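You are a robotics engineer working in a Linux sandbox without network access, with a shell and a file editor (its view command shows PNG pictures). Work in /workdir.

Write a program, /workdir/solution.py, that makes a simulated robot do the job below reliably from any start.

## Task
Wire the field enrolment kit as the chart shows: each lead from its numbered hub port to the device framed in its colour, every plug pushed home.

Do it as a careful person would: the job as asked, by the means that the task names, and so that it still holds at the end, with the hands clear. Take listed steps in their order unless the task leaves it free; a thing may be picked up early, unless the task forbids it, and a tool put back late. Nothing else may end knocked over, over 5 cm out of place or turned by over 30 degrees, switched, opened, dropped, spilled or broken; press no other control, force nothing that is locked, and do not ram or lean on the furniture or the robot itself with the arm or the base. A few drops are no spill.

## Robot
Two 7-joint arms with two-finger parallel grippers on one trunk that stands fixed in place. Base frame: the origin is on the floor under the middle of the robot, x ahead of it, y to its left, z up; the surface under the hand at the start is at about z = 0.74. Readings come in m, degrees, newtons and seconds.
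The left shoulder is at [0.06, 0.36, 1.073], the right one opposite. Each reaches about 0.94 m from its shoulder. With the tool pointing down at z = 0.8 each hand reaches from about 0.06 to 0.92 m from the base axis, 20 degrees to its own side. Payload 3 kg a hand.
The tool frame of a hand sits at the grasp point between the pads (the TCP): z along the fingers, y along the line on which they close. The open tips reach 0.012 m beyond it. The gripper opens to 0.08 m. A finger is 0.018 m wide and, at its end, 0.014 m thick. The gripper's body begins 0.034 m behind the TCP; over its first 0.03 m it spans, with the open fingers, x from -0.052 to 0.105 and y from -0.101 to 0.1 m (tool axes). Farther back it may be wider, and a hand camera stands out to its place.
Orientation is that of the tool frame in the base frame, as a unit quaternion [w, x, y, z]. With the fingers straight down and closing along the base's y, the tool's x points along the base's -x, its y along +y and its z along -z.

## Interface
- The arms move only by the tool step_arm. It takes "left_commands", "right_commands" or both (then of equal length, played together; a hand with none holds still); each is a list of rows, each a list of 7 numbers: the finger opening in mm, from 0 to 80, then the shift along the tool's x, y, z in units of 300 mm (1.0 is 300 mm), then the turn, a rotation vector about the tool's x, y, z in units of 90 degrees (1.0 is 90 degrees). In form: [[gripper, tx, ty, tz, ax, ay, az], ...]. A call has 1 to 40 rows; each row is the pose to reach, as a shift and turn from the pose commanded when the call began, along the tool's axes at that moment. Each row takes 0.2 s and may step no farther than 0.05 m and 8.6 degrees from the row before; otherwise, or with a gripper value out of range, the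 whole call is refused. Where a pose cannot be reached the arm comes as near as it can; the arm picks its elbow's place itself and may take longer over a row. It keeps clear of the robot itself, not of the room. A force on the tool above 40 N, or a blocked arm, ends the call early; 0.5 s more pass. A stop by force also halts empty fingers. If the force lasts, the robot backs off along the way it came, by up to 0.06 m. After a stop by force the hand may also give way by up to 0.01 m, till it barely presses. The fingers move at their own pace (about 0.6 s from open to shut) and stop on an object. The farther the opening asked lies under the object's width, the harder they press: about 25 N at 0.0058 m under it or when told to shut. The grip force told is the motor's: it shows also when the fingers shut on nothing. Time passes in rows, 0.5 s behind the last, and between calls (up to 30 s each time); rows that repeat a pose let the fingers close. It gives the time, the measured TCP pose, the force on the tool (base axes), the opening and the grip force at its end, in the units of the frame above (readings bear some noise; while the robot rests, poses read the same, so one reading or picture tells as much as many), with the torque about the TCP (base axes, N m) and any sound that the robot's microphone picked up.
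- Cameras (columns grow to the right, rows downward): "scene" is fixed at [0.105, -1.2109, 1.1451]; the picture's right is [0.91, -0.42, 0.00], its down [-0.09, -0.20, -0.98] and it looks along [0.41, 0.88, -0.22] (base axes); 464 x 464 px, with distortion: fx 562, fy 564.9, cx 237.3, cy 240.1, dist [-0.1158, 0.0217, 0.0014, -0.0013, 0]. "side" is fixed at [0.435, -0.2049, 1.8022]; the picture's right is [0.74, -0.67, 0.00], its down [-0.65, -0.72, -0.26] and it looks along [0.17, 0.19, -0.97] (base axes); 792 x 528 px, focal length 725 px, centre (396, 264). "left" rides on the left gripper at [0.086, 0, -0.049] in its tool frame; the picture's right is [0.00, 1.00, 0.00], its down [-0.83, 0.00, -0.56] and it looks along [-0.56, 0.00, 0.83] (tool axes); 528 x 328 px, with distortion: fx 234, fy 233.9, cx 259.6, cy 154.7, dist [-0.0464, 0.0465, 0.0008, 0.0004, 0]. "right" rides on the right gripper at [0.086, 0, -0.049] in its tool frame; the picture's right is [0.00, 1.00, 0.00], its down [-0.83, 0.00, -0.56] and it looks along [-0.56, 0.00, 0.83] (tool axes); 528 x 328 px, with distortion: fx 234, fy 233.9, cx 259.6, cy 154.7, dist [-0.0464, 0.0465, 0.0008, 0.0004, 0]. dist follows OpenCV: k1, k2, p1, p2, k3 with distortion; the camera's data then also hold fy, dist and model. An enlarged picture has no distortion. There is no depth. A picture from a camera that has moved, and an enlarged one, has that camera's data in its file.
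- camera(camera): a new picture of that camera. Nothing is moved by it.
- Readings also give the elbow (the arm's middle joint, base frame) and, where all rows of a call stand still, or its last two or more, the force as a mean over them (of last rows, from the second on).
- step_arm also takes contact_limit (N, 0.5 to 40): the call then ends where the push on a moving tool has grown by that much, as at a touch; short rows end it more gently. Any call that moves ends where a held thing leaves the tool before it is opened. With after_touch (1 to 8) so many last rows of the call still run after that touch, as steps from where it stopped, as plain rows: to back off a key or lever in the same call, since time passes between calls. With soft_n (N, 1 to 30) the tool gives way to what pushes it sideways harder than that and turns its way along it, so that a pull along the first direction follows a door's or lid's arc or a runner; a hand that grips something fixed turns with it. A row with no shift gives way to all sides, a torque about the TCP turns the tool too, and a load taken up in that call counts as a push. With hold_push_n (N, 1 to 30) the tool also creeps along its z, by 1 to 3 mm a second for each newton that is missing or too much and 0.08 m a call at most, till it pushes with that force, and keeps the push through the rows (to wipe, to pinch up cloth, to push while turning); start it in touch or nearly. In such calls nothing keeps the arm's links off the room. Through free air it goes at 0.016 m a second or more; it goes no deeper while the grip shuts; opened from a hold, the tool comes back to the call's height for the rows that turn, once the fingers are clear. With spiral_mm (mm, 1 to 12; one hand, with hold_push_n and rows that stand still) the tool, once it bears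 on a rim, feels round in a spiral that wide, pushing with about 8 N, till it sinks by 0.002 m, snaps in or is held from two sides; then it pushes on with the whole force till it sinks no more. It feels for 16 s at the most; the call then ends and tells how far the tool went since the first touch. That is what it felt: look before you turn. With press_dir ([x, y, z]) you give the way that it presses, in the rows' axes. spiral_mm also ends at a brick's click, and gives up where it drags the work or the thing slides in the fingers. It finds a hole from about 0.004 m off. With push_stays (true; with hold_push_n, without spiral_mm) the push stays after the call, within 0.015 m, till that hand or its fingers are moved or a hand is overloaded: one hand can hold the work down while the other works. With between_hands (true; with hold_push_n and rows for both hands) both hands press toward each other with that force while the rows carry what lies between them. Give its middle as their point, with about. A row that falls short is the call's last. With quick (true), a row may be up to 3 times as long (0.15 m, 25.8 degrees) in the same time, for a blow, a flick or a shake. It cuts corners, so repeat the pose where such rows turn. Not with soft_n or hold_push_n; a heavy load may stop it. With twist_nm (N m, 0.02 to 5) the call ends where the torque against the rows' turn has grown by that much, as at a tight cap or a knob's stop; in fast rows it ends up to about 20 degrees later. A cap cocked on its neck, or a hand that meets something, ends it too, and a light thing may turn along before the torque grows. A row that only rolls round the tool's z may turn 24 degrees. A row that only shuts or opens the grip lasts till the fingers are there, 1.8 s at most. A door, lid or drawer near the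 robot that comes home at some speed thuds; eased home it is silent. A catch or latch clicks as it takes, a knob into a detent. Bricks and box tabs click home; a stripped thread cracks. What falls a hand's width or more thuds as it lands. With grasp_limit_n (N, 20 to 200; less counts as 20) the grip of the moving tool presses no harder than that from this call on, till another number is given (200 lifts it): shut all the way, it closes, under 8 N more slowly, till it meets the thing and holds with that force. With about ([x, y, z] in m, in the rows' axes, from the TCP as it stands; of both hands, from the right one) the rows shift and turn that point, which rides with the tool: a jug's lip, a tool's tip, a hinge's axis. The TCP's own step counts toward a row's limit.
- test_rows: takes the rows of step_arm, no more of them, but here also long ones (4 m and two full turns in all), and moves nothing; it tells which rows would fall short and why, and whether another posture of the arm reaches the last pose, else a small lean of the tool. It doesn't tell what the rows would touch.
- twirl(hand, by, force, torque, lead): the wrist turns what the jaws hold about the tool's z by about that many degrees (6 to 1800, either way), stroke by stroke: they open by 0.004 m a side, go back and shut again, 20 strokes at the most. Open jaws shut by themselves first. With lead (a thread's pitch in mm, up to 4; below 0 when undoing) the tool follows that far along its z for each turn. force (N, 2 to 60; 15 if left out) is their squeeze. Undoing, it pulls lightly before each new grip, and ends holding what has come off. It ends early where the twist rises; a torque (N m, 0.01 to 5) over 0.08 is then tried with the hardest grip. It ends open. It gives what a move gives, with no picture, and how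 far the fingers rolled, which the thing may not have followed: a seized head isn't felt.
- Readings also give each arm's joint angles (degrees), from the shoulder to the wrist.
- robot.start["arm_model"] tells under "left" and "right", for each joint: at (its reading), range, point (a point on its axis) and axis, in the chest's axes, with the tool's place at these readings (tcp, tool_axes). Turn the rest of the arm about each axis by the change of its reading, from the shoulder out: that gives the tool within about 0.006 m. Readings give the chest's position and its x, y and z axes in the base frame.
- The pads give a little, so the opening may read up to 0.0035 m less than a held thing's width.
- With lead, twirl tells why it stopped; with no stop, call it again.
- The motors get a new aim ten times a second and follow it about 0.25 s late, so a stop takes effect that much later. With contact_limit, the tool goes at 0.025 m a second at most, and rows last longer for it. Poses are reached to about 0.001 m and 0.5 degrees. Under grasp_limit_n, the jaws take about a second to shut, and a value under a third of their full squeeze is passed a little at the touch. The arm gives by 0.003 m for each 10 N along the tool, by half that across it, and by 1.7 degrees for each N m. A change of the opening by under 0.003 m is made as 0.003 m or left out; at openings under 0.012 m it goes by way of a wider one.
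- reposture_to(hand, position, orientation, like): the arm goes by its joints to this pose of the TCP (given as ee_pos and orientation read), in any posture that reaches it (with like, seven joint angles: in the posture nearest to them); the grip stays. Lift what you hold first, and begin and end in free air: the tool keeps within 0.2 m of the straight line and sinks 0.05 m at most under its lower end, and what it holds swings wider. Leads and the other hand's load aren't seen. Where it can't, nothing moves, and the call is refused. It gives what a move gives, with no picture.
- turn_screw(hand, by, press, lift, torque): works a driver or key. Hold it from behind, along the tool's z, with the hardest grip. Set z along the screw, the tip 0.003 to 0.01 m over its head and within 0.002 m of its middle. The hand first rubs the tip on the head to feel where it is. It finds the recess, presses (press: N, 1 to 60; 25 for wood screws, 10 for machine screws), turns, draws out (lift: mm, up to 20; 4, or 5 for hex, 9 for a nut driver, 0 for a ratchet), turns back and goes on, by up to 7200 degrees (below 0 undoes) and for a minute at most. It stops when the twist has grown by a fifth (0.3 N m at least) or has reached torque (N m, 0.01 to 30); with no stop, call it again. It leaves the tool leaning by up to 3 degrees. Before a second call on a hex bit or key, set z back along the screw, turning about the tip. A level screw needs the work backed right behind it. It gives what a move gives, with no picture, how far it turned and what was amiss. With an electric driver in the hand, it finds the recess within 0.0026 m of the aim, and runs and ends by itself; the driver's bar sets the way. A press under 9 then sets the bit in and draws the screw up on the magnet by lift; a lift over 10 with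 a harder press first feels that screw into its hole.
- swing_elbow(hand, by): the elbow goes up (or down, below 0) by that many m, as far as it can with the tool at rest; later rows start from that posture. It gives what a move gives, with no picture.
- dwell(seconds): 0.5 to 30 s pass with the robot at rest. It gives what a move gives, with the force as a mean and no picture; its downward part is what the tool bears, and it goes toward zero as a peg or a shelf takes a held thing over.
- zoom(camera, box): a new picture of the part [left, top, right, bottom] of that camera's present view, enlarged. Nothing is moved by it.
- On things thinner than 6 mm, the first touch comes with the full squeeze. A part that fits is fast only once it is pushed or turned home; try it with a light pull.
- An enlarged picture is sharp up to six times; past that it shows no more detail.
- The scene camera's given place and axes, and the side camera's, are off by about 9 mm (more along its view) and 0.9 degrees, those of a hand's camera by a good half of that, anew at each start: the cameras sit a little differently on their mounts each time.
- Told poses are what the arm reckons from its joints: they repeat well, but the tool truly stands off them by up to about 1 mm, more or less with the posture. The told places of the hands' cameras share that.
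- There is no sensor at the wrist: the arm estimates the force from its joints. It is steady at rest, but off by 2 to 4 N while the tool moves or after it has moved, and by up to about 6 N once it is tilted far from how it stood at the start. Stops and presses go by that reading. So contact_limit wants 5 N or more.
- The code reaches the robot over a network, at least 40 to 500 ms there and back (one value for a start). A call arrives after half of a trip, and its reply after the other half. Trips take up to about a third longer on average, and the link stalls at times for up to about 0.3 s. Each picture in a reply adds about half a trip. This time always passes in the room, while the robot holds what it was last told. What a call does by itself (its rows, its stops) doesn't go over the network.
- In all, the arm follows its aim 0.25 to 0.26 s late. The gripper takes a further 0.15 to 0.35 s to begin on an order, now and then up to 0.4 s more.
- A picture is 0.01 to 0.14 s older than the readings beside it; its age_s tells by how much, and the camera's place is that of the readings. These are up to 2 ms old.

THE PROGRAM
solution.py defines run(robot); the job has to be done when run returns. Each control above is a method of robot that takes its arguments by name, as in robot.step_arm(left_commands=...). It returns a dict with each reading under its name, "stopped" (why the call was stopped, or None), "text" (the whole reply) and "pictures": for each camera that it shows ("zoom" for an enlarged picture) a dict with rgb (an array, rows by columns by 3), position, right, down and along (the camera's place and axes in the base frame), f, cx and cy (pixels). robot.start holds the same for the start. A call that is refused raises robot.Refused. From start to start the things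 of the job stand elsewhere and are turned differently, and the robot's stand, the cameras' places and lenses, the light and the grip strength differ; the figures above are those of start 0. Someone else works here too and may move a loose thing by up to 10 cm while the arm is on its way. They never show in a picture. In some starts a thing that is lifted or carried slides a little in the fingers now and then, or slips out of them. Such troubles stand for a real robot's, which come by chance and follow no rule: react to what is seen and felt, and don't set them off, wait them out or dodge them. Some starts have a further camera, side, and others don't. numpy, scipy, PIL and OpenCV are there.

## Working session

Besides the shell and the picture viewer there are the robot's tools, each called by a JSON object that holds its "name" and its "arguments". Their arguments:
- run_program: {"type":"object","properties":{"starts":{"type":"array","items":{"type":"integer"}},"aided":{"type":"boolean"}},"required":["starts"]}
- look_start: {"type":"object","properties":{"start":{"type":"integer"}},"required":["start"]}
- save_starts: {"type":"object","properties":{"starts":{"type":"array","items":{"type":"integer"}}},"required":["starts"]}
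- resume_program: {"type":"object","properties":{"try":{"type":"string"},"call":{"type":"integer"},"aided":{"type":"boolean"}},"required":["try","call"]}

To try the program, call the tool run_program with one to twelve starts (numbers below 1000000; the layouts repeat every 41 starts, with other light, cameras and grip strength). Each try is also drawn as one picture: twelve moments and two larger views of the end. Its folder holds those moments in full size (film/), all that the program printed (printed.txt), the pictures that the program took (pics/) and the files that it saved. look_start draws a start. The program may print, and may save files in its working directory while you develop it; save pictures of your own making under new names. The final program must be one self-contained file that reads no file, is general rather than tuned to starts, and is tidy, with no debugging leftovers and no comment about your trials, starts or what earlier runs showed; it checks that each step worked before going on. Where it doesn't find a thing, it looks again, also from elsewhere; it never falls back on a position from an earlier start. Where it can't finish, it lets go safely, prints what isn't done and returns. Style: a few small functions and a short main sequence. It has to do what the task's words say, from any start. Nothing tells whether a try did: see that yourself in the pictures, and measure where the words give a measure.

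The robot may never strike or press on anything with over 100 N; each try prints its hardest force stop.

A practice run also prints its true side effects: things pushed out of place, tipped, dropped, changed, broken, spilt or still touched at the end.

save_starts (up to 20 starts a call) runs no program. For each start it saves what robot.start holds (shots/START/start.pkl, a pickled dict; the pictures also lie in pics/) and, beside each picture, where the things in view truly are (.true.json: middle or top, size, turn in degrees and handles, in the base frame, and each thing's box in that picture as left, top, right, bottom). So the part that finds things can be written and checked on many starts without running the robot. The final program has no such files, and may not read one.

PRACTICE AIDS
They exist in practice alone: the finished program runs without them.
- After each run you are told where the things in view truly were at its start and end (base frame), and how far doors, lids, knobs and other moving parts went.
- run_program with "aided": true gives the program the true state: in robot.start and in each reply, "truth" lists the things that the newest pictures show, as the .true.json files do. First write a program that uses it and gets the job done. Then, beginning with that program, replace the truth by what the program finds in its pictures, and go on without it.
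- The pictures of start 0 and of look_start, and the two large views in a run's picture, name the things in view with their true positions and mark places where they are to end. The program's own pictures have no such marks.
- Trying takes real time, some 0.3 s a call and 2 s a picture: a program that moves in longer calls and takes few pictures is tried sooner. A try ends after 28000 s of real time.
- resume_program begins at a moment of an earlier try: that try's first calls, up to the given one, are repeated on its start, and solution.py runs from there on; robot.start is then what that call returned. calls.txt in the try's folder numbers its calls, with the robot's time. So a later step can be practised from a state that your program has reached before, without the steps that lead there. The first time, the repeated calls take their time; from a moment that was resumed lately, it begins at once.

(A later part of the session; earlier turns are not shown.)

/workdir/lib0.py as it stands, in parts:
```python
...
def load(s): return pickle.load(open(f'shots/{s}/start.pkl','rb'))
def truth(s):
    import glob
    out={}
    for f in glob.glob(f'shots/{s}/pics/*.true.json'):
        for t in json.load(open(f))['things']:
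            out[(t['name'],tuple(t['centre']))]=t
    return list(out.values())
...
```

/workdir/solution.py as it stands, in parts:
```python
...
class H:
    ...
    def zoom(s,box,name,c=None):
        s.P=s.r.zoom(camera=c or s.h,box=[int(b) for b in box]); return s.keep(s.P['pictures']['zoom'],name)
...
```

View /workdir/v/m.png

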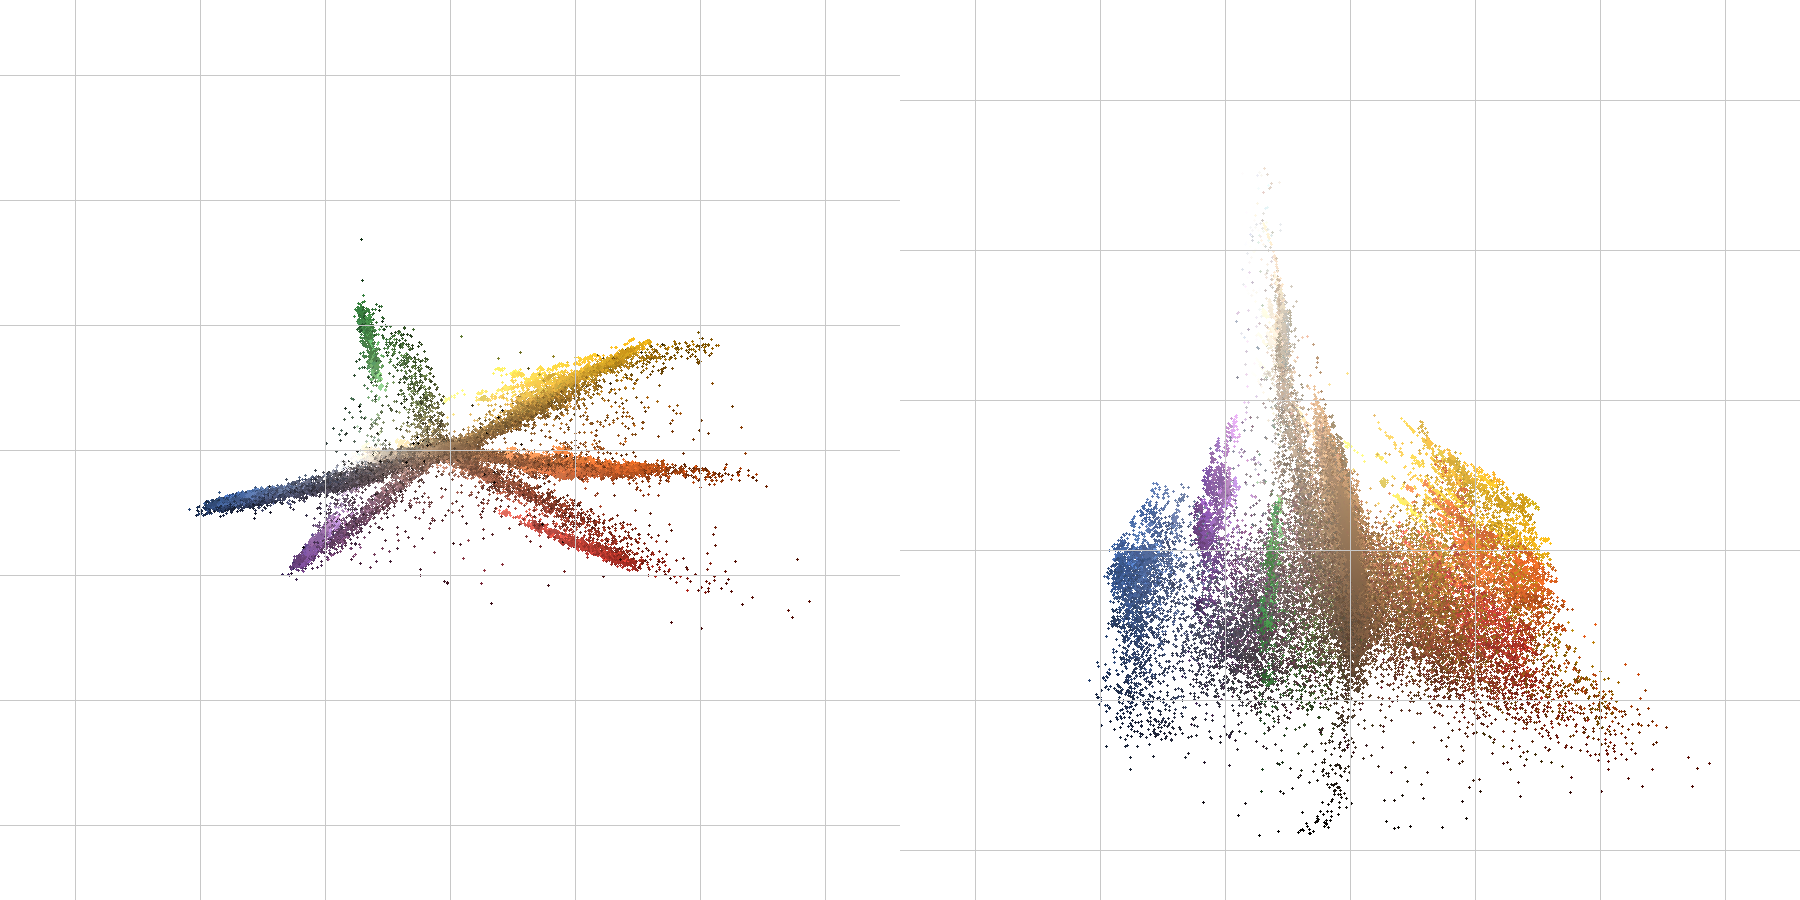

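```bash
cd /workdir; grep -h "commanded" -r runs/*/printed.txt runs/*/calls.txt | cut -c1-330 | sort | uniq | head -5; python - <<'E'
from lib0 import *
print({min(t['foot_top_z'][0] for t in truth(s) if 'foot_top_z' in t) for s in range(40)})
for s in (0,5,11,37):
    st=load(s); print(st['chest position'],st['left_ee_pos'],st['right_ee_pos'],st['left_orientation'])
m=st['arm_model']['left']; print(m)
print(st.keys()); print({k:v for k,v in st['pictures']['left'].items() if k!='rgb'})
E
head -c 900 runs/009_start0/calls.txt; cat runs/009_start0/pics/005_left.json
```

```text
   > stopped in row 10 (right hand): the force on the tool changed by as much as was asked; the commanded pose now lies on the row's line, as far along as the tool got
   > stopped in row 14 (left hand): the force on the tool changed by as much as was asked; the commanded pose now l
   > stopped in row 17 (left hand): the force on the tool changed by as much as was asked; the commanded pose now l
   > stopped in row 4 (left hand): the force on the tool changed by as much as was asked; the commanded pose now li
   > stopped in row 4 (right hand): the force on the tool changed by as much as was asked; the commanded pose now l
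{0.74, 0.738}
[-0.0002, 0.0, 1.0729] [0.6051, 0.1645, 1.1087] [0.5006, -0.3021, 1.0768] [0.0, 0.0, 1.0, 0.0]
[-0.0001, 0.0001, 1.073] [0.5165, 0.3056, 1.0946] [0.539, -0.1565, 1.0429] [0.001, 0.001, 1.0, 0.0]
[-0.0, 0.0001, 1.073] [0.4347, 0.5178, 1.0438] [0.4067, 0.054, 1.0793] [0.0, 0.001, 1.0, 0.0]
[0.0001, 0.0001, 1.0731] [0.6357, 0.1715, 1.0847] [0.5057, -0.2426, 1.0953] [0.001, 0.001, 1.0, 0.0]
{'at': [11.85, 9.47, 6.69, 104.39, -1.23, 66.16, 18.91], 'range': [[-164.0, 164.0], [-99.0, 99.0], [-164.0, 164.0], [6.0, 174.0], [-164.0, 164.0], [-33.0, 179.0], [-209.0, 119.0]], 'point': [[0.06, 0.36, 0.0], [0.06, 0.36, 0.0], [0.1109, 0.3493, 0.3117], [0.188, 0.3233, 0.2982], [0.5524, 0.2002, 0.2187], [0.5524, 0.2002, 0.2187], [0.6357, 0.1716, 0.1118]], 'axis': [[0.0, 0.0, -1.0], [0.2054, 0.9787, 0.0], [-0.161, 0.0338, -0.9864], [0.3164, 0.9484, -0.0192], [-0.8655, 0.2969, 0.4035], [0.3247, 0.9458, 0.0005], [-0.0009, -0.0003, 1.0]], 'slides': [False, False, False, False, False, False, False], 'tcp': [0.6358, 0.1717, 0.0118], 'tool_axes': [[-1.0, 0.0006, -0.0009], [0.0006, 1.0, 0.0003], [0.0009, 0.0003, -1.0]]}
dict_keys(['stopped', 'text', 't', 'left_ee_pos', 'left_orientation', 'left_ft_force', 'left_torque', 'left_opening', 'left_grasp_force', 'left_joint angles', 'left_elbow', 'right_ee_pos', 'right_orientation', 'right_ft_force', 'right_torque', 'right_opening', 'right_grasp_force', 'right_joint angles', 'right_elbow', 'chest position', 'chest axes', 'pictures', 'arm_model'])
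{'position': array([0.5492, 0.1713, 1.1341]), 'right': array([4.e-04, 1.e+00, 4.e-04]), 'down': array([ 8.263e-01, -6.000e-04,  5.632e-01]), 'along': array([ 5.632e-01,  1.000e-04, -8.263e-01]), 'f': 234.0, 'cx': 259.6, 'cy': 154.7, 'fy': 233.9, 'dist': array([-0.0464,  0.0465,  0.0008,  0.0004,  0.    ]), 'model': 'radial', 'age_s': 0.044}
1 2.8 s step_arm
2 4.1 s step_arm
3 6.1 s step_arm
4 6.1 s camera
5 6.9 s step_arm
6 9.0 s step_arm
7 9.1 s camera
8 11.3 s step_arm
9 12.9 s step_arm
10 14.1 s step_arm
11 14.1 s camera
12 14.9 s step_arm
13 16.9 s step_arm
14 16.9 s camera
15 19.3 s step_arm
16 21.0 s step_arm
17 22.9 s step_arm
18 23.0 s camera
19 23.8 s step_arm
20 25.8 s step_arm
21 25.8 s camera
22 27.4 s step_arm
23 30.4 s step_arm
24 31.7 s step_arm
25 33.7 s step_arm
26 33.7 s camera
27 34.5 s step_arm
28 36.5 s step_arm
29 36.5 s camera
30 38.7 s step_arm
31 40.0 s step_arm
32 42.1 s step_arm
33 42.2 s camera
34 43.0 s step_arm
35 44.9 s step_arm
36 45.0 s camera
37 47.1 s step_arm
38 48.0 s step_arm
39 50.4 s step_arm
40 51.1 s step_arm
41 51.9 s step_arm
42 54.3 s step_arm
43 55.0 s step_arm
44 55.8 s step_arm
45 58.1 s step_arm
46 58.9 s step_arm
47 59.6 s step_arm
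48 62.0 s step_arm
49 62.7 s step_arm
{"position": [0.5689, 0.1419, 0.7634], "right": [-0.0026, 1.0, 0.0009], "down": [0.5105, 0.0005, 0.8599], "along": [0.8599, 0.0027, -0.5105], "f": 234.0, "cx": 259.6, "cy": 154.7, "fy": 233.9, "dist": [-0.0464, 0.0465, 0.0008, 0.0004, 0], "model": "radial", "age_s": 0.105}
```

```bash
mkdir -p /workdir/src; cd /workdir; cat > src/a_base.py <<'E'
"""Wire the enrolment kit: each lead from its numbered hub port to the device framed in its colour.

Places are given in the kit's frame (m): x = 0 on the kit's face and negative in front of it,
y = 0 at the hub's middle port, z = 0 on the table. A hand's pose is (x, y, z, yaw, pitch, roll):
yaw 0 looks at the kit, and a positive pitch leans the hand back over the cord of a held plug.
"""
from collections import namedtuple

import cv2
import numpy as np
from scipy import ndimage, optimize
from scipy.spatial.transform import Rotation

TABLE_Z = 0.74
PORT_Z = 0.04
PORT_Y = 0.038 * np.arange(3, -4, -1)
CAMERA_AT = np.array([0.086, 0.0, -0.049])
CAMERA_ALONG = np.array([-0.56, 0.0, 0.83])
FINGERS_ROW = 215

Kind = namedtuple("Kind", "hue strength width height tip")
KINDS = {
    "red": Kind(-29, 0.65, 0.012, 0.012, 0.010),
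    "orange": Kind(-5, 0.62, 0.017, 0.011, 0.009),
    "yellow": Kind(30, 0.60, 0.017, 0.011, 0.009),
    "green": Kind(120, 0.52, 0.017, 0.011, 0.009),
    "white": Kind(180, 0.25, 0.017, 0.011, 0.009),
    "blue": Kind(-167, 0.85, 0.015, 0.013, 0.013),
    "purple": Kind(-144, 0.62, 0.021, 0.011, 0.009),
}


# ---------------------------------------------------------------- geometry

def turn(axis, degrees):
    return Rotation.from_euler(axis, degrees, degrees=True).as_matrix()


def tool_axes(yaw, pitch, roll=0.0):
    return turn("z", yaw) @ turn("x", roll) @ turn("y", -pitch) @ np.diag([-1.0, 1.0, -1.0])


def wrap(degrees):
    return (degrees + 180.0) % 360.0 - 180.0


def direction(degrees):
    return np.array([np.cos(np.radians(degrees)), np.sin(np.radians(degrees))])


def aim(target, yaw, pitch, distance):
    """The pose in which the hand's camera looks at a point from this distance."""
    return [*(target - tool_axes(yaw, pitch) @ (CAMERA_AT + distance * CAMERA_ALONG)), yaw, pitch, 0.0]


def mesh(xs, ys, zs):
    """The points of a plane or box, as an array that is indexed by those axes that have a length."""
    return np.stack(np.meshgrid(xs, ys, zs, indexing="ij"), -1).squeeze()


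class View:
    """A picture and its camera, in the kit's frame."""

    def __init__(self, picture, frame, mount):
        self.picture = picture
        self.rgb = np.asarray(picture["rgb"], np.float32)
        axes = np.stack([picture[key] for key in ("right", "down", "along")], 1)
        to_kit = turn("z", -frame[3])
        self.origin = to_kit @ (picture["position"] + axes @ mount[:3] - frame[:3])
        self.axes = to_kit @ axes @ Rotation.from_rotvec(mount[3:], degrees=True).as_matrix()

    def project(self, points):
        picture, local = self.picture, (np.asarray(points) - self.origin) @ self.axes
        depth = np.maximum(local[..., 2], 1e-3)
        x, y = np.clip(local[..., 0] / depth, -1.6, 1.6), np.clip(local[..., 1] / depth, -1.6, 1.6)
        if "dist" in picture:
            k1, k2, p1, p2, k3 = picture["dist"]
            r2 = x * x + y * y
            gain = 1 + r2 * (k1 + r2 * (k2 + r2 * k3))
            x, y = (x * gain + 2 * p1 * x * y + p2 * (r2 + 2 * x * x),
                    y * gain + 2 * p2 * x * y + p1 * (r2 + 2 * y * y))
        return np.stack([picture["cx"] + picture["f"] * x,
                         picture["cy"] + picture.get("fy", picture["f"]) * y], -1)

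    def sample(self, points):
        """The colours seen at a grid of points; black outside the picture."""
        pixels = self.project(points).astype(np.float32)
        return cv2.remap(self.rgb, pixels[..., 0], pixels[..., 1], cv2.INTER_LINEAR)


# ---------------------------------------------------------------- the hands

class Hand:
    """One arm, with its own estimate of the kit's frame and of its camera's mounting error."""

    def __init__(self, robot, name):
        self.robot, self.name, self.reply = robot, name, robot.start
        self.side = 1 if name == "left" else -1
        self.shoulder = np.add(robot.start["chest position"], robot.start["arm_model"][name]["point"][0])
        self.frame = np.array([0.0, 0.0, TABLE_Z, 0.0])
        self.mount = np.zeros(6)
        self.grip = 1000 * self.reading("opening")
        self.pose = np.zeros(6)
        self.pose = self.measured()
        self.sounds = []

    def reading(self, key):
        return np.array(self.reply[f"{self.name}_{key}"])

    def measured(self):
        to_kit = turn("z", -self.frame[3])
        axes = to_kit @ Rotation.from_quat(np.roll(self.reading("orientation"), -1)).as_matrix()
        yaw, roll, pitch = Rotation.from_matrix(axes @ tool_axes(0, 0)).as_euler("ZXY", degrees=True)
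        place = to_kit @ (self.reading("ee_pos") - self.frame[:3])
        return np.array([*place, self.pose[3] + wrap(yaw - self.pose[3]), -pitch, roll])

    def force(self):
        return turn("z", -self.frame[3]) @ self.reading("ft_force")

    def set_frame(self, frame):
        self.frame = np.array(frame)
        self.pose = self.measured()

    def spare_reach(self, pose):
        """How much farther (m) the arm could stretch in this pose; negative if it is out of reach."""
        to_base = turn("z", self.frame[3])
        along = to_base @ tool_axes(*pose[3:])[:, 2]
        span = self.frame[:3] + to_base @ pose[:3] - 0.207 * along - self.shoulder
        rise = span @ along
        yaw = self.side * (pose[3] + self.frame[3] - np.degrees(np.arctan2(span[1], span[0])))
        stretch = 0.712 - np.hypot(rise, np.linalg.norm(span - rise * along) - 0.088)
        return min(stretch, 0.002 * (116 - yaw), 0.002 * (200 + yaw))

    def rows(self, path):
        axes = tool_axes(*self.pose[3:])
        return [[float(self.grip), *((pose[:3] - self.pose[:3]) @ axes / 0.3).tolist(),
                 *(Rotation.from_matrix(axes.T @ tool_axes(*pose[3:])).as_rotvec(degrees=True) / 90).tolist()]
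                for pose in path]

    def move(self, *waypoints, grip=None, step=0.045, hold=0, touching=False, **options):
        """Go through the waypoints (poses, or their first numbers). Returns False if the arm was stopped."""
        self.grip = self.grip if grip is None else grip
        path = [self.pose]
        for waypoint in waypoints:
            change = np.concatenate([waypoint, path[-1][len(waypoint):]]) - path[-1]
            count = int(max(np.linalg.norm(change[:3]) / step, np.linalg.norm(change[3:]) / 8) + 1)
            path += [path[-1] + change * (k + 1) / count for k in range(count)]
        path = path[1:] + [path[-1]] * hold
        for first in range(0, len(path), 40):
            part = path[first:first + 40]
            self.reply = self.robot.step_arm(**{f"{self.name}_commands": self.rows(part)}, **options)
            self.sounds += [sound for sound in ("snap", "pop") if sound in self.reply["text"].partition("heard")[2]]
            error = self.measured() - part[-1]
            lost = self.reply["stopped"] or (not touching and np.linalg.norm(error[:3]) > 0.004)
            self.pose = part[-1] + error * (1.0 if lost else 0.0 if touching else 0.4)
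            if self.reply["stopped"]:
                return False
        return True

    def shift(self, dx=0.0, dy=0.0, dz=0.0, **options):
        return self.move(self.pose[:3] + [dx, dy, dz], **options)

    def look(self, box=None):
        """A picture from the hand's camera, enlarged if a box is given."""
        if box is None:
            picture = self.robot.camera(camera=self.name)["pictures"][self.name]
        else:
            picture = self.robot.zoom(camera=self.name, box=[int(edge) for edge in box])["pictures"]["zoom"]
        return View(picture, self.frame, self.mount)

    def park(self):
        place = turn("z", -self.frame[3]) @ (self.shoulder + [0.30, 0.33 * self.side, 0.0] - self.frame[:3])
        if np.linalg.norm(place - self.pose[:3]) > 0.02:
            self.move([*self.pose[:2], max(self.pose[2], 0.15)], [*place, 0, 0, 0])

E
cat > src/b_kit.py <<'E'

# ---------------------------------------------------------------- finding the kit

def match_hub(view):
    """The best match (score, x, y) of the hub's white strip with its seven ports."""
    strip = np.zeros((21, 150), np.float32)
    strip[4:17, 7:143] = 1
    for port in range(7):
        strip[9:12, 15 + 19 * port:21 + 19 * port] = 0
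    ys, zs = np.arange(-0.9, 0.9, 0.002), PORT_Z + 0.002 * np.arange(-10, 11)
    matches = []
    for x in np.arange(0.35, 1.0, 0.003):
        face = np.ascontiguousarray(view.sample(mesh(x, ys, zs)).mean(2).T)
        scores = cv2.matchTemplate(face, strip, cv2.TM_CCOEFF_NORMED)[0]
        scores[ndimage.minimum_filter1d(face.min(0), 150)[75:75 + len(scores)] <= 0] = 0
        matches.append((scores.max(), x, ys[scores.argmax() + 75]))
    return max(matches)


def find_hub(robot, hands):
    """Set both hands' frames roughly on the hub, looking from other places if the first pictures miss it."""
    best = max(match_hub(View(robot.start["pictures"][hand.name], hand.frame, hand.mount)) for hand in hands)
    for x, y in ((0.35, 0.1), (0.5, 0.1), (0.35, 0.45), (0.5, 0.45)):
        for hand, other in (hands, hands[::-1]):
            if best[0] < 0.6:
                other.park()
                hand.move([x, y * hand.side, 0.3, 0, 5, 0], hold=1)
                best = max(best, match_hub(hand.look()))
    for hand in hands:
        hand.set_frame([best[1], best[2], TABLE_Z, 0.0])
    return best[0] > 0.5


def see_ports(view):
    """The pixels of the hub's ports, as (port index, pixel) pairs: dark spots on the white strip."""
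    pitch = 0.0004
    ys, zs = np.arange(-0.16, 0.16, pitch), PORT_Z + np.arange(-0.028, 0.028, pitch)
    face = cv2.GaussianBlur(view.sample(mesh(0.0, ys, zs)).mean(2), (0, 0), 0.8)
    strip = np.minimum(ndimage.grey_closing(face, (61, 1)), ndimage.grey_closing(face, (1, 33)))
    dark = (strip - face) / (strip + 5)
    labels, _ = ndimage.label(dark > 0.3)
    found = []
    for index, box in enumerate(ndimage.find_objects(labels), 1):
        spot = labels == index
        width, height = (pitch * (side.stop - side.start) for side in box)
        if (0.005 < width < 0.019 and 0.004 < height < 0.013 and spot[box].mean() > 0.68
                and strip[spot].mean() > 0.5 * np.percentile(face, 90)):
            weight = np.clip((dark - 0.15) / 0.25, 0, 1) * ndimage.binary_dilation(spot, iterations=3)
            y, z = np.array([ys[0], zs[0]]) + pitch * np.array(ndimage.center_of_mass(weight))
            port = np.abs(PORT_Y - y).argmin()
            if abs(PORT_Y[port] - y) < 0.016 and abs(z - PORT_Z) < 0.012:
                found.append((port, view.project([0.0, y, z])))
    return found


def calibrate(hand):
    """Look at the hub from several sides and fit the kit's frame and the camera's mounting to its ports."""
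    pictures, start = [], np.concatenate([hand.frame, hand.mount])
    spread = np.array([0.03, 0.03, 0.002, 1.0, 0.006, 0.006, 0.006, 0.6, 0.6, 0.6])

    def misfit(state):
        errors = [View(picture, state[:4], state[4:]).project(mesh(0.0, PORT_Y, PORT_Z))[list(ports)] - pixels
                  for picture, ports, pixels in pictures]
        return np.concatenate([error.ravel() / 0.4 for error in errors] + [(state - start) / spread])

    for yaw, pitch, distance in ((0, 15, 0.31), (-35, 15, 0.22), (0, 3, 0.22), (0, 27, 0.21), (35, 15, 0.22),
                                 (20, 27, 0.28), (-20, 27, 0.28)):
        pose = aim([0.0, 0.0, PORT_Z + 0.01], yaw * hand.side, pitch, distance)
        if len(pictures) < 5 and hand.spare_reach(pose) > 0 and hand.move(pose, grip=80, hold=2):
            view = hand.look([100, 30, 420, 229])
            found = see_ports(view)
            if len(found) >= 4:
                pictures.append((view.picture, *zip(*found)))
                state = optimize.least_squares(misfit, start, loss="soft_l1", x_scale=spread).x
                hand.mount = state[4:]
                hand.set_frame(state[:4])
    return len(pictures) >= 3

E
cat > src/dev.py <<'E'

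# ================================================================ dev
import time, pickle
np.set_printoptions(suppress=True, linewidth=200, precision=4)
N = [0]
class Spy:
    def __init__(s, r):
        s.r = r; s.start = r.start; s.Refused = r.Refused; s.truth = r.start.get('truth')
    def __getattr__(s, k):
        f = getattr(s.r, k)
        def g(**kw):
            L = f(**kw); N[0] += 1
            if 'truth' in L and L['truth']: s.truth = L['truth']
            for l in L['text'].split('\n'):
                if 'short' in l or 'heard' in l or 'stopped' in l or 'left the' in l: print('      >', N[0], l[:150])
            return L
        return g
_look = Hand.look
def look(s, box=None):
    v = _look(s, box)
    import inspect
    pickle.dump((v.picture, s.frame, s.mount, s.name, s.measured(), s.robot.truth), open('p%03d_%s.pkl' % (N[0], inspect.stack()[1].function), 'wb'))
    return v
Hand.look = look
E
cat > src/exp1.py <<'E'
def run(robot):
    t0=time.time()
    robot = Spy(robot)
    hands = [Hand(robot, 'left'), Hand(robot, 'right')]
    print(find_hub(robot, hands), hands[0].frame, time.time()-t0)
    for hand, other in (hands, hands[::-1]):
        other.park()
        ok = calibrate(hand); print(hand.name, ok, hand.frame, hand.mount, hand.reply['t'], time.time()-t0)
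        if not ok: continue
        def chart():
            hand.move(aim([.13,0,.17],0,35,.36),hold=1); hand.look()
        def devices(s):
            hand.move(aim([0,.28 if s>0 else -.315,.05],0,18,.22),hold=2); hand.look([80,5,440,229])
        def survey(s):
            hand.move([-.15,.25*s,.23,0,-15,0],hold=1); hand.look(); hand.look([84,2,436,221])
        chart()
        for s in ([hand.side] if abs(hand.frame[1])<.3 else [1,-1]):
            devices(s); survey(s)
        if hand.name=='right':
            hand.move([-.06,-.277,.10,0,20,0],[-.03,-.277,.062],grip=0,hold=1)
            hand.shift(.025,step=.002,contact_limit=6); print(hand.measured(),hand.force())
            for k in range(4):
                hand.shift(.002,step=.002,hold=2,touching=True); print(hand.measured(),hand.force())
            hand.shift(-.05)
    print(hand.reply['t'], time.time()-t0)
E
cat src/a_base.py src/b_kit.py src/dev.py src/exp1.py > solution.py
cat > t_hub.py <<'E'
from lib0 import load,pickle
import solution as S, time
K=pickle.load(open('kit0.pkl','rb'))
for s in range(40):
    st=load(s); t=time.time()
    m=[S.match_hub(S.View(st['pictures'][c],S.np.array([0,0,.74,0]),S.np.zeros(6))) for c in ('left','right')]
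    b=max(m); print(s,'%.2f %.2f'%(m[0][0],m[1][0]),'%.0f %.0f'%((b[1]-K[s][1])*1e3,(b[2]-K[s][2])*1e3),'%.0f'%((m[0][1]-m[1][1])*1e3),end=' | ')
print(time.time()-t)
E
python t_hub.py
```

```text
0 0.80 0.82 10 7 -9 | 1 0.86 0.77 0 2 15 | 2 0.81 0.74 1 2 3 | 3 0.76 0.83 -1 0 3 | 4 0.82 0.82 2 4 0 | 5 0.81 0.82 -1 2 -9 | 6 0.78 0.81 -8 7 9 | 7 0.48 0.73 -2 1 210 | 8 0.76 0.60 1 0 -195 | 9 0.71 0.55 -2 3 -195 | 10 0.83 0.65 2 1 -9 | 11 0.76 0.45 0 2 -258 | 12 0.82 0.80 -1 4 6 | 13 0.86 0.64 1 2 -198 | 14 0.83 0.79 1 1 9 | 15 0.67 0.64 195 2 -72 | 16 0.75 0.80 2 3 0 | 17 0.78 0.80 -1 1 9 | 18 0.77 0.71 0 2 -3 | 19 0.76 0.60 0 5 -279 | 20 0.79 0.68 0 2 -279 | 21 0.77 0.58 9 -1 9 | 22 0.78 0.60 -15 8 -15 | 23 0.65 0.76 1 4 246 | 24 0.78 0.72 1 2 0 | 25 0.50 0.64 189 55 -51 | 26 0.68 0.81 0 1 210 | 27 0.78 0.55 -21 5 -228 | 28 0.69 0.77 1 2 213 | 29 0.45 0.74 -2 2 3 | 30 0.82 0.80 -5 4 -6 | 31 0.63 0.74 1 1 174 | 32 0.68 0.67 288 -42 36 | 33 0.64 0.83 1 3 12 | 34 0.66 0.76 -4 -5 3 | 35 0.54 0.73 -1 1 255 | 36 0.67 0.71 -1 3 189 | 37 0.51 0.62 0 3 426 | 38 0.62 0.66 295 125 -114 | 39 0.78 0.75 0 0 0 | 0.6861927509307861
```

```bash
cd /workdir; python - <<'E'
s=open('src/b_kit.py').read()
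a=s.index('def match_hub'); b=s.index('def find_hub')
s=s[:a]+'''def match_hub(view):
    """The best match (score, x, y) of the hub's white strip with its seven ports."""
    strip = np.zeros((21, 150), np.float32)
    strip[4:17, 7:143] = 1
    for port in range(7):
        strip[9:12, 15 + 19 * port:21 + 19 * port] = 0
    ys, zs = np.arange(-0.9, 0.9, 0.002), PORT_Z + 0.002 * np.arange(-10, 11)
    matches = []
    for x in np.arange(0.35, 1.0, 0.003):
        face = np.ascontiguousarray(view.sample(mesh(x, ys, zs)).mean(2).T)
        whole = cv2.matchTemplate(face, strip, cv2.TM_CCOEFF_NORMED)[0]
        ports = cv2.matchTemplate(face[9:12, 9:-9], strip[9:12, 9:-9], cv2.TM_CCOEFF_NORMED)[0]
        scores = np.minimum(whole, ports)
        matches.append((scores.max(), x, ys[scores.argmax() + 75]))
    return max(matches)


'''+s[b:]
open('src/b_kit.py','w').write(s)
E
cat src/a_base.py src/b_kit.py src/dev.py src/exp1.py > solution.py; python t_hub.py
```

```text
0 0.80 0.82 10 7 -9 | 1 0.84 0.77 0 2 15 | 2 0.81 0.80 1 2 3 | 3 0.73 0.83 -1 0 6 | 4 0.82 0.82 2 4 0 | 5 0.81 0.82 -1 2 -9 | 6 0.78 0.81 -8 7 9 | 7 0.56 0.73 -2 1 6 | 8 0.73 0.64 1 2 -3 | 9 0.70 0.46 -2 5 -6 | 10 0.83 0.65 2 1 -9 | 11 0.76 0.46 0 2 6 | 12 0.81 0.80 -1 4 6 | 13 0.83 0.65 1 2 6 | 14 0.83 0.79 1 1 9 | 15 0.69 0.48 0 2 9 | 16 0.74 0.80 2 3 0 | 17 0.77 0.80 -1 1 9 | 18 0.77 0.69 0 2 -3 | 19 0.78 0.49 0 3 -3 | 20 0.79 0.55 0 2 6 | 21 0.70 0.80 0 1 9 | 22 0.78 0.82 0 2 -15 | 23 0.33 0.76 1 4 -9 | 24 0.78 0.72 1 2 -3 | 25 0.51 0.71 0 1 0 | 26 0.77 0.76 9 -1 9 | 27 0.77 0.78 0 1 -21 | 28 0.45 0.77 1 2 3 | 29 0.57 0.74 -2 2 3 | 30 0.78 0.80 1 2 -6 | 31 0.37 0.74 1 1 -3 | 32 0.41 0.72 0 2 -6 | 33 0.62 0.83 1 3 12 | 34 0.79 0.76 -1 1 3 | 35 0.22 0.68 -1 1 21 | 36 0.65 0.71 -1 3 0 | 37 0.20 0.62 0 3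 96 | 38 0.33 0.50 4 1 -3 | 39 0.78 0.72 0 0 0 | 0.7051637172698975
```

```bash
cd /workdir; sed -i 's/np.arange(-0.028, 0.028, pitch)/np.arange(-0.032, 0.032, pitch)/; s/abs(z - PORT_Z) < 0.012/abs(z - PORT_Z) < 0.02/' src/b_kit.py; cat src/a_base.py src/b_kit.py src/dev.py src/exp1.py > solution.py
```

```text
(no output)
```

{"name": "run_program", "arguments": {"starts": [11,27,37,5], "aided": true}}

```text
start 11: the program crashed; ended at 1 s after 1 calls; force stops 0; side effects: none; picture: runs/010_start11/film.png
truly, at the start (base frame, m): red lead middle [0.421, 0.404, 0.743]; red plug middle [0.397, 0.676, 0.746], turned 5.0 degrees; red plug middle [0.444, 0.132, 0.746], turned -175.0 degrees; green lead middle [0.307, 0.486, 0.743]; green plug middle [0.31, 0.758, 0.745], turned 3.0 degrees; green plug middle [0.297, 0.213, 0.745], turned 178.0 degrees; orange lead middle [0.565, 0.398, 0.743]; orange plug middle [0.562, 0.67, 0.745], turned 1.0 degrees; orange plug middle [0.568, 0.125, 0.745], turned -179.0 degrees; yellow lead middle [0.516, 0.573, 0.743]; yellow plug middle [0.471, 0.841, 0.745], turned 7.0 degrees; yellow plug middle [0.553, 0.303, 0.745], turned -173.0 degrees; white lead middle [0.494, 0.472, 0.745]; white plug middle [0.521, 0.742, 0.745], turned 1.0 degrees; white plug middle [0.463, 0.202, 0.745], turned 179.0 degrees; blue lead middle [0.494, 0.402, 0.743]
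truly, at the end (base frame, m): red lead middle [0.421, 0.404, 0.743]; red plug middle [0.397, 0.676, 0.746], turned 5.0 degrees; red plug middle [0.444, 0.132, 0.746], turned -175.0 degrees; green lead middle [0.307, 0.486, 0.743]; green plug middle [0.31, 0.758, 0.745], turned 3.0 degrees; green plug middle [0.297, 0.213, 0.745], turned 178.0 degrees; orange lead middle [0.565, 0.398, 0.743]; orange plug middle [0.562, 0.67, 0.745], turned 1.0 degrees; orange plug middle [0.568, 0.125, 0.745], turned -179.0 degrees; yellow lead middle [0.516, 0.573, 0.743]; yellow plug middle [0.471, 0.841, 0.745], turned 7.0 degrees; yellow plug middle [0.553, 0.303, 0.745], turned -173.0 degrees; white lead middle [0.494, 0.472, 0.745]; white plug middle [0.521, 0.742, 0.745], turned 1.0 degrees; white plug middle [0.463, 0.202, 0.745], turned 179.0 degrees; blue lead middle [0.494, 0.402, 0.743]
True [0.584 0.502 0.74  0.   ] 1.4651038646697998
Traceback (most recent call last):
  File "solution.py", line 285, in run
    other.park()
    ~~~~~~~~~~^^
  File "solution.py", line 174, in park
    self.move([*self.pose[:2], max(self.pose[2], 0.15)], [*place, 0, 0, 0])
    ~~~~~~~~~^^^^^^^^^^^^^^^^^^^^^^^^^^^^^^^^^^^^^^^^^^^^^^^^^^^^^^^^^^^^^^
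  File "solution.py", line 151, in move
    self.reply = self.robot.step_arm(**{f"{self.name}_commands": self.rows(part)}, **options)
                 ~~~~~~~~~~~~~~~~~~~^^^^^^^^^^^^^^^^^^^^^^^^^^^^^^^^^^^^^^^^^^^^^^^^^^^^^^^^^
  File "solution.py", line 266, in g
    L = f(**kw); N[0] += 1
Refused: 80.10000000000001 is not a number from 0 to 80

start 27: the program ran to its end; ended at 63 s after 43 calls; force stops 0; side effects: none; picture: runs/010_start27/film.png
truly, at the start (base frame, m): red lead middle [0.549, 0.05, 0.743]; red plug middle [0.549, 0.323, 0.746], turned 0.0 degrees; red plug middle [0.549, -0.223, 0.746], turned 180.0 degrees; green lead middle [0.504, 0.154, 0.743]; green plug middle [0.522, 0.426, 0.745], turned -4.0 degrees; green plug middle [0.487, -0.118, 0.745], turned 176.0 degrees; orange lead middle [0.648, 0.129, 0.743]; orange plug middle [0.693, 0.397, 0.745], turned -4.0 degrees; orange plug middle [0.605, -0.14, 0.745], turned 168.0 degrees; yellow lead middle [0.671, 0.106, 0.747]; yellow plug middle [0.626, 0.373, 0.746], turned 3.0 degrees; yellow plug middle [0.716, -0.161, 0.745], turned -177.0 degrees; white lead middle [0.691, 0.007, 0.743]; white plug middle [0.664, 0.273, 0.747], turned 20.0 degrees; white plug middle [0.705, -0.262, 0.745], turned -175.0 degrees; blue lead middle [0.621, -0.038, 0.743]
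truly, at the end (base frame, m): red lead middle [0.549, 0.05, 0.743]; red plug middle [0.549, 0.323, 0.746], turned 0.0 degrees; red plug middle [0.549, -0.223, 0.746], turned 180.0 degrees; green lead middle [0.504, 0.154, 0.743]; green plug middle [0.522, 0.426, 0.745], turned -4.0 degrees; green plug middle [0.487, -0.118, 0.745], turned 176.0 degrees; orange lead middle [0.648, 0.129, 0.743]; orange plug middle [0.693, 0.397, 0.745], turned -4.0 degrees; orange plug middle [0.605, -0.14, 0.745], turned 168.0 degrees; yellow lead middle [0.671, 0.106, 0.747]; yellow plug middle [0.626, 0.373, 0.746], turned 3.0 degrees; yellow plug middle [0.716, -0.161, 0.745], turned -177.0 degrees; white lead middle [0.691, 0.007, 0.743]; white plug middle [0.664, 0.273, 0.747], turned 20.0 degrees; white plug middle [0.705, -0.262, 0.745], turned -175.0 degrees; blue lead middle [0.621, -0.038, 0.743]
True [0.74  0.056 0.74  0.   ] 1.3730943202972412
left True [0.7347 0.0505 0.7403 0.1426] [-0.      0.0027 -0.0026 -1.0368 -0.208  -0.4049] 16.8 19.263307332992554
right True [0.7342 0.05   0.7398 0.1494] [-0.0041 -0.0045  0.     -0.1349  0.1032 -0.2715] 43.1 47.66886305809021
      > 38 stopped in row 11 (right hand): the force on the tool changed by as much as was asked; the commanded pose now lies on the row's line, as far along as 
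[-0.0127 -0.2768  0.0618  0.0762 20.0358 -0.0399] [-0.8016 -0.5979 -1.1   ]
[-0.0127 -0.2767  0.0618  0.0565 19.9228 -0.1525] [-5.7992  0.3151 -0.1   ]
[-0.0126 -0.2767  0.0619  0.057  19.584  -0.152 ] [-12.7013  -0.4669   1.6   ]
[-0.0126 -0.2767  0.0619  0.0377 19.4515 -0.2645] [-19.8041  -1.5484   3.3   ]
[-0.0125 -0.2767  0.062   0.038  19.3386 -0.2644] [-26.6067  -2.5306   4.9   ]
63.3 65.82672238349915

start 37: the program crashed; ended at 1 s after 1 calls; force stops 0; side effects: none; picture: runs/010_start37/film.png
truly, at the start (base frame, m): red lead middle [0.339, -0.122, 0.743]; red plug middle [0.358, 0.146, 0.746], turned -1.0 degrees; red plug middle [0.29, -0.386, 0.746], turned -180.0 degrees; green lead middle [0.31, -0.14, 0.744]; green plug middle [0.266, 0.129, 0.745], turned 10.0 degrees; green plug middle [0.355, -0.408, 0.745], turned -166.0 degrees; orange lead middle [0.469, 0.041, 0.743]; orange plug middle [0.428, 0.31, 0.745], turned 8.0 degrees; orange plug middle [0.512, -0.228, 0.745], turned -171.0 degrees; yellow lead middle [0.381, -0.05, 0.743]; yellow plug middle [0.381, 0.222, 0.745], turned 0.0 degrees; yellow plug middle [0.381, -0.323, 0.745], turned 180.0 degrees; white lead middle [0.459, -0.114, 0.743]; white plug middle [0.462, 0.158, 0.746], turned -2.0 degrees; white plug middle [0.451, -0.386, 0.745], turned 177.0 degrees; blue lead middle [0.415, 0.024, 0.743]
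truly, at the end (base frame, m): red lead middle [0.339, -0.122, 0.743]; red plug middle [0.358, 0.146, 0.746], turned -1.0 degrees; red plug middle [0.29, -0.386, 0.746], turned -180.0 degrees; green lead middle [0.31, -0.14, 0.744]; green plug middle [0.266, 0.129, 0.745], turned 10.0 degrees; green plug middle [0.355, -0.408, 0.745], turned -166.0 degrees; orange lead middle [0.469, 0.041, 0.743]; orange plug middle [0.428, 0.31, 0.745], turned 8.0 degrees; orange plug middle [0.512, -0.228, 0.745], turned -171.0 degrees; yellow lead middle [0.381, -0.05, 0.743]; yellow plug middle [0.381, 0.222, 0.745], turned 0.0 degrees; yellow plug middle [0.381, -0.323, 0.745], turned 180.0 degrees; white lead middle [0.459, -0.114, 0.743]; white plug middle [0.462, 0.158, 0.746], turned -2.0 degrees; white plug middle [0.451, -0.386, 0.745], turned 177.0 degrees; blue lead middle [0.415, 0.024, 0.743]
True [ 0.536 -0.058  0.74   0.   ] 1.4811618328094482
Traceback (most recent call last):
  File "solution.py", line 285, in run
    other.park()
    ~~~~~~~~~~^^
  File "solution.py", line 174, in park
    self.move([*self.pose[:2], max(self.pose[2], 0.15)], [*place, 0, 0, 0])
    ~~~~~~~~~^^^^^^^^^^^^^^^^^^^^^^^^^^^^^^^^^^^^^^^^^^^^^^^^^^^^^^^^^^^^^^
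  File "solution.py", line 151, in move
    self.reply = self.robot.step_arm(**{f"{self.name}_commands": self.rows(part)}, **options)
                 ~~~~~~~~~~~~~~~~~~~^^^^^^^^^^^^^^^^^^^^^^^^^^^^^^^^^^^^^^^^^^^^^^^^^^^^^^^^^
  File "solution.py", line 266, in g
    L = f(**kw); N[0] += 1
Refused: 80.19999999999999 is not a number from 0 to 80

start 5: the program ran to its end; ended at 61 s after 43 calls; force stops 0; side effects: none; picture: runs/010_start5/film.png
truly, at the start (base frame, m): red lead middle [0.577, 0.173, 0.743]; red plug middle [0.556, 0.445, 0.746], turned 4.0 degrees; red plug middle [0.598, -0.099, 0.746], turned -176.0 degrees; green lead middle [0.55, 0.018, 0.743]; green plug middle [0.538, 0.287, 0.745], turned -7.0 degrees; green plug middle [0.547, -0.252, 0.745], turned 179.0 degrees; orange lead middle [0.726, 0.022, 0.743]; orange plug middle [0.774, 0.289, 0.746], turned -5.0 degrees; orange plug middle [0.687, -0.244, 0.745], turned -175.0 degrees; yellow lead middle [0.639, 0.115, 0.743]; yellow plug middle [0.637, 0.388, 0.745], turned 0.0 degrees; yellow plug middle [0.641, -0.157, 0.745], turned -180.0 degrees; white lead middle [0.688, 0.102, 0.743]; white plug middle [0.679, 0.37, 0.745], turned 2.0 degrees; white plug middle [0.73, -0.162, 0.745], turned 180.0 degrees; blue lead middle [0.755, 0.173, 0.743]
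truly, at the end (base frame, m): red lead middle [0.577, 0.173, 0.743]; red plug middle [0.556, 0.445, 0.746], turned 4.0 degrees; red plug middle [0.598, -0.099, 0.746], turned -176.0 degrees; green lead middle [0.55, 0.018, 0.743]; green plug middle [0.538, 0.287, 0.745], turned -7.0 degrees; green plug middle [0.547, -0.252, 0.745], turned 179.0 degrees; orange lead middle [0.726, 0.022, 0.743]; orange plug middle [0.774, 0.289, 0.746], turned -5.0 degrees; orange plug middle [0.687, -0.244, 0.745], turned -175.0 degrees; yellow lead middle [0.639, 0.115, 0.743]; yellow plug middle [0.637, 0.388, 0.745], turned 0.0 degrees; yellow plug middle [0.641, -0.157, 0.745], turned -180.0 degrees; white lead middle [0.688, 0.102, 0.743]; white plug middle [0.679, 0.37, 0.745], turned 2.0 degrees; white plug middle [0.73, -0.162, 0.745], turned 180.0 degrees; blue lead middle [0.755, 0.173, 0.743]
True [0.791 0.108 0.74  0.   ] 1.423570156097412
left True [0.7851 0.0993 0.7407 0.0717] [ 0.0037  0.0002 -0.0049 -0.2733 -0.1     0.1379] 16.1 19.11033272743225
right True [0.7837 0.1    0.7384 0.0922] [-0.0043 -0.0054 -0.0008 -0.0746 -0.3384 -0.5995] 41.9 47.0143883228302
      > 38 stopped in row 11 (right hand): the force on the tool changed by as much as was asked; the commanded pose now lies on the row's line, as far along as 
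[-0.0124 -0.2767  0.0619 -0.0922 20.0359  0.    ] [-2.0957  2.7034  0.2   ]
[-0.0123 -0.2767  0.0619 -0.0922 19.8102  0.    ] [-7.5956  2.7122  1.8   ]
[-0.0123 -0.2767  0.0619  0.0013 19.5842 -0.1325] [-13.3953   2.9216   3.3   ]
[-0.0123 -0.2767  0.062   0.0014 19.4518 -0.1323] [-20.4979   1.333    5.    ]
[-0.0122 -0.2767  0.062   0.0015 19.3389 -0.1322] [-26.6979   1.343    6.4   ]
60.6 63.6471951007843
```

```bash
cd /workdir; sed -i 's/self.grip = 1000 \* self.reading("opening")/self.grip = 80/' src/a_base.py; ls runs/010_start27/*.pkl; cat > pk.py <<'E'
#!/usr/bin/env python3
"""pk.py cols scale files.pkl... -> v/m.png (rotated 180)"""
import sys, cv2, numpy as np, pickle
cols,sc=int(sys.argv[1]),float(sys.argv[2])
ims=[]
for f in sys.argv[3:]:
    im=pickle.load(open(f,'rb'))[0]['rgb'][::-1,::-1,::-1]
    im=cv2.resize(im,None,fx=sc,fy=sc,interpolation=cv2.INTER_CUBIC if sc>1 else cv2.INTER_AREA)
    cv2.putText(im,f.split('start')[-1][:-4],(3,14),0,.5,(0,255,255),1)
    ims.append(im)
H=max(i.shape[0] for i in ims); W=max(i.shape[1] for i in ims)
ims=[np.pad(i,((0,H-i.shape[0]),(0,W-i.shape[1]),(0,0))) for i in ims]
while len(ims)%cols: ims.append(ims[0]*0)
cv2.imwrite('v/m.png',np.vstack([np.hstack(ims[i:i+cols]) for i in range(0,len(ims),cols)]))
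E
python pk.py 3 1 $(ls runs/010_start27/*_{chart,devices,survey}.pkl | sort) $(ls runs/010_start5/*_{chart,devices,survey}.pkl | sort | head -4)
```

```text
runs/010_start27/p003_calibrate.pkl
runs/010_start27/p005_calibrate.pkl
runs/010_start27/p007_calibrate.pkl
runs/010_start27/p009_calibrate.pkl
runs/010_start27/p011_calibrate.pkl
runs/010_start27/p013_chart.pkl
runs/010_start27/p015_devices.pkl
runs/010_start27/p017_survey.pkl
runs/010_start27/p018_survey.pkl
runs/010_start27/p021_calibrate.pkl
runs/010_start27/p023_calibrate.pkl
runs/010_start27/p025_calibrate.pkl
runs/010_start27/p027_calibrate.pkl
runs/010_start27/p029_calibrate.pkl
runs/010_start27/p031_chart.pkl
runs/010_start27/p033_devices.pkl
runs/010_start27/p035_survey.pkl
runs/010_start27/p036_survey.pkl
```

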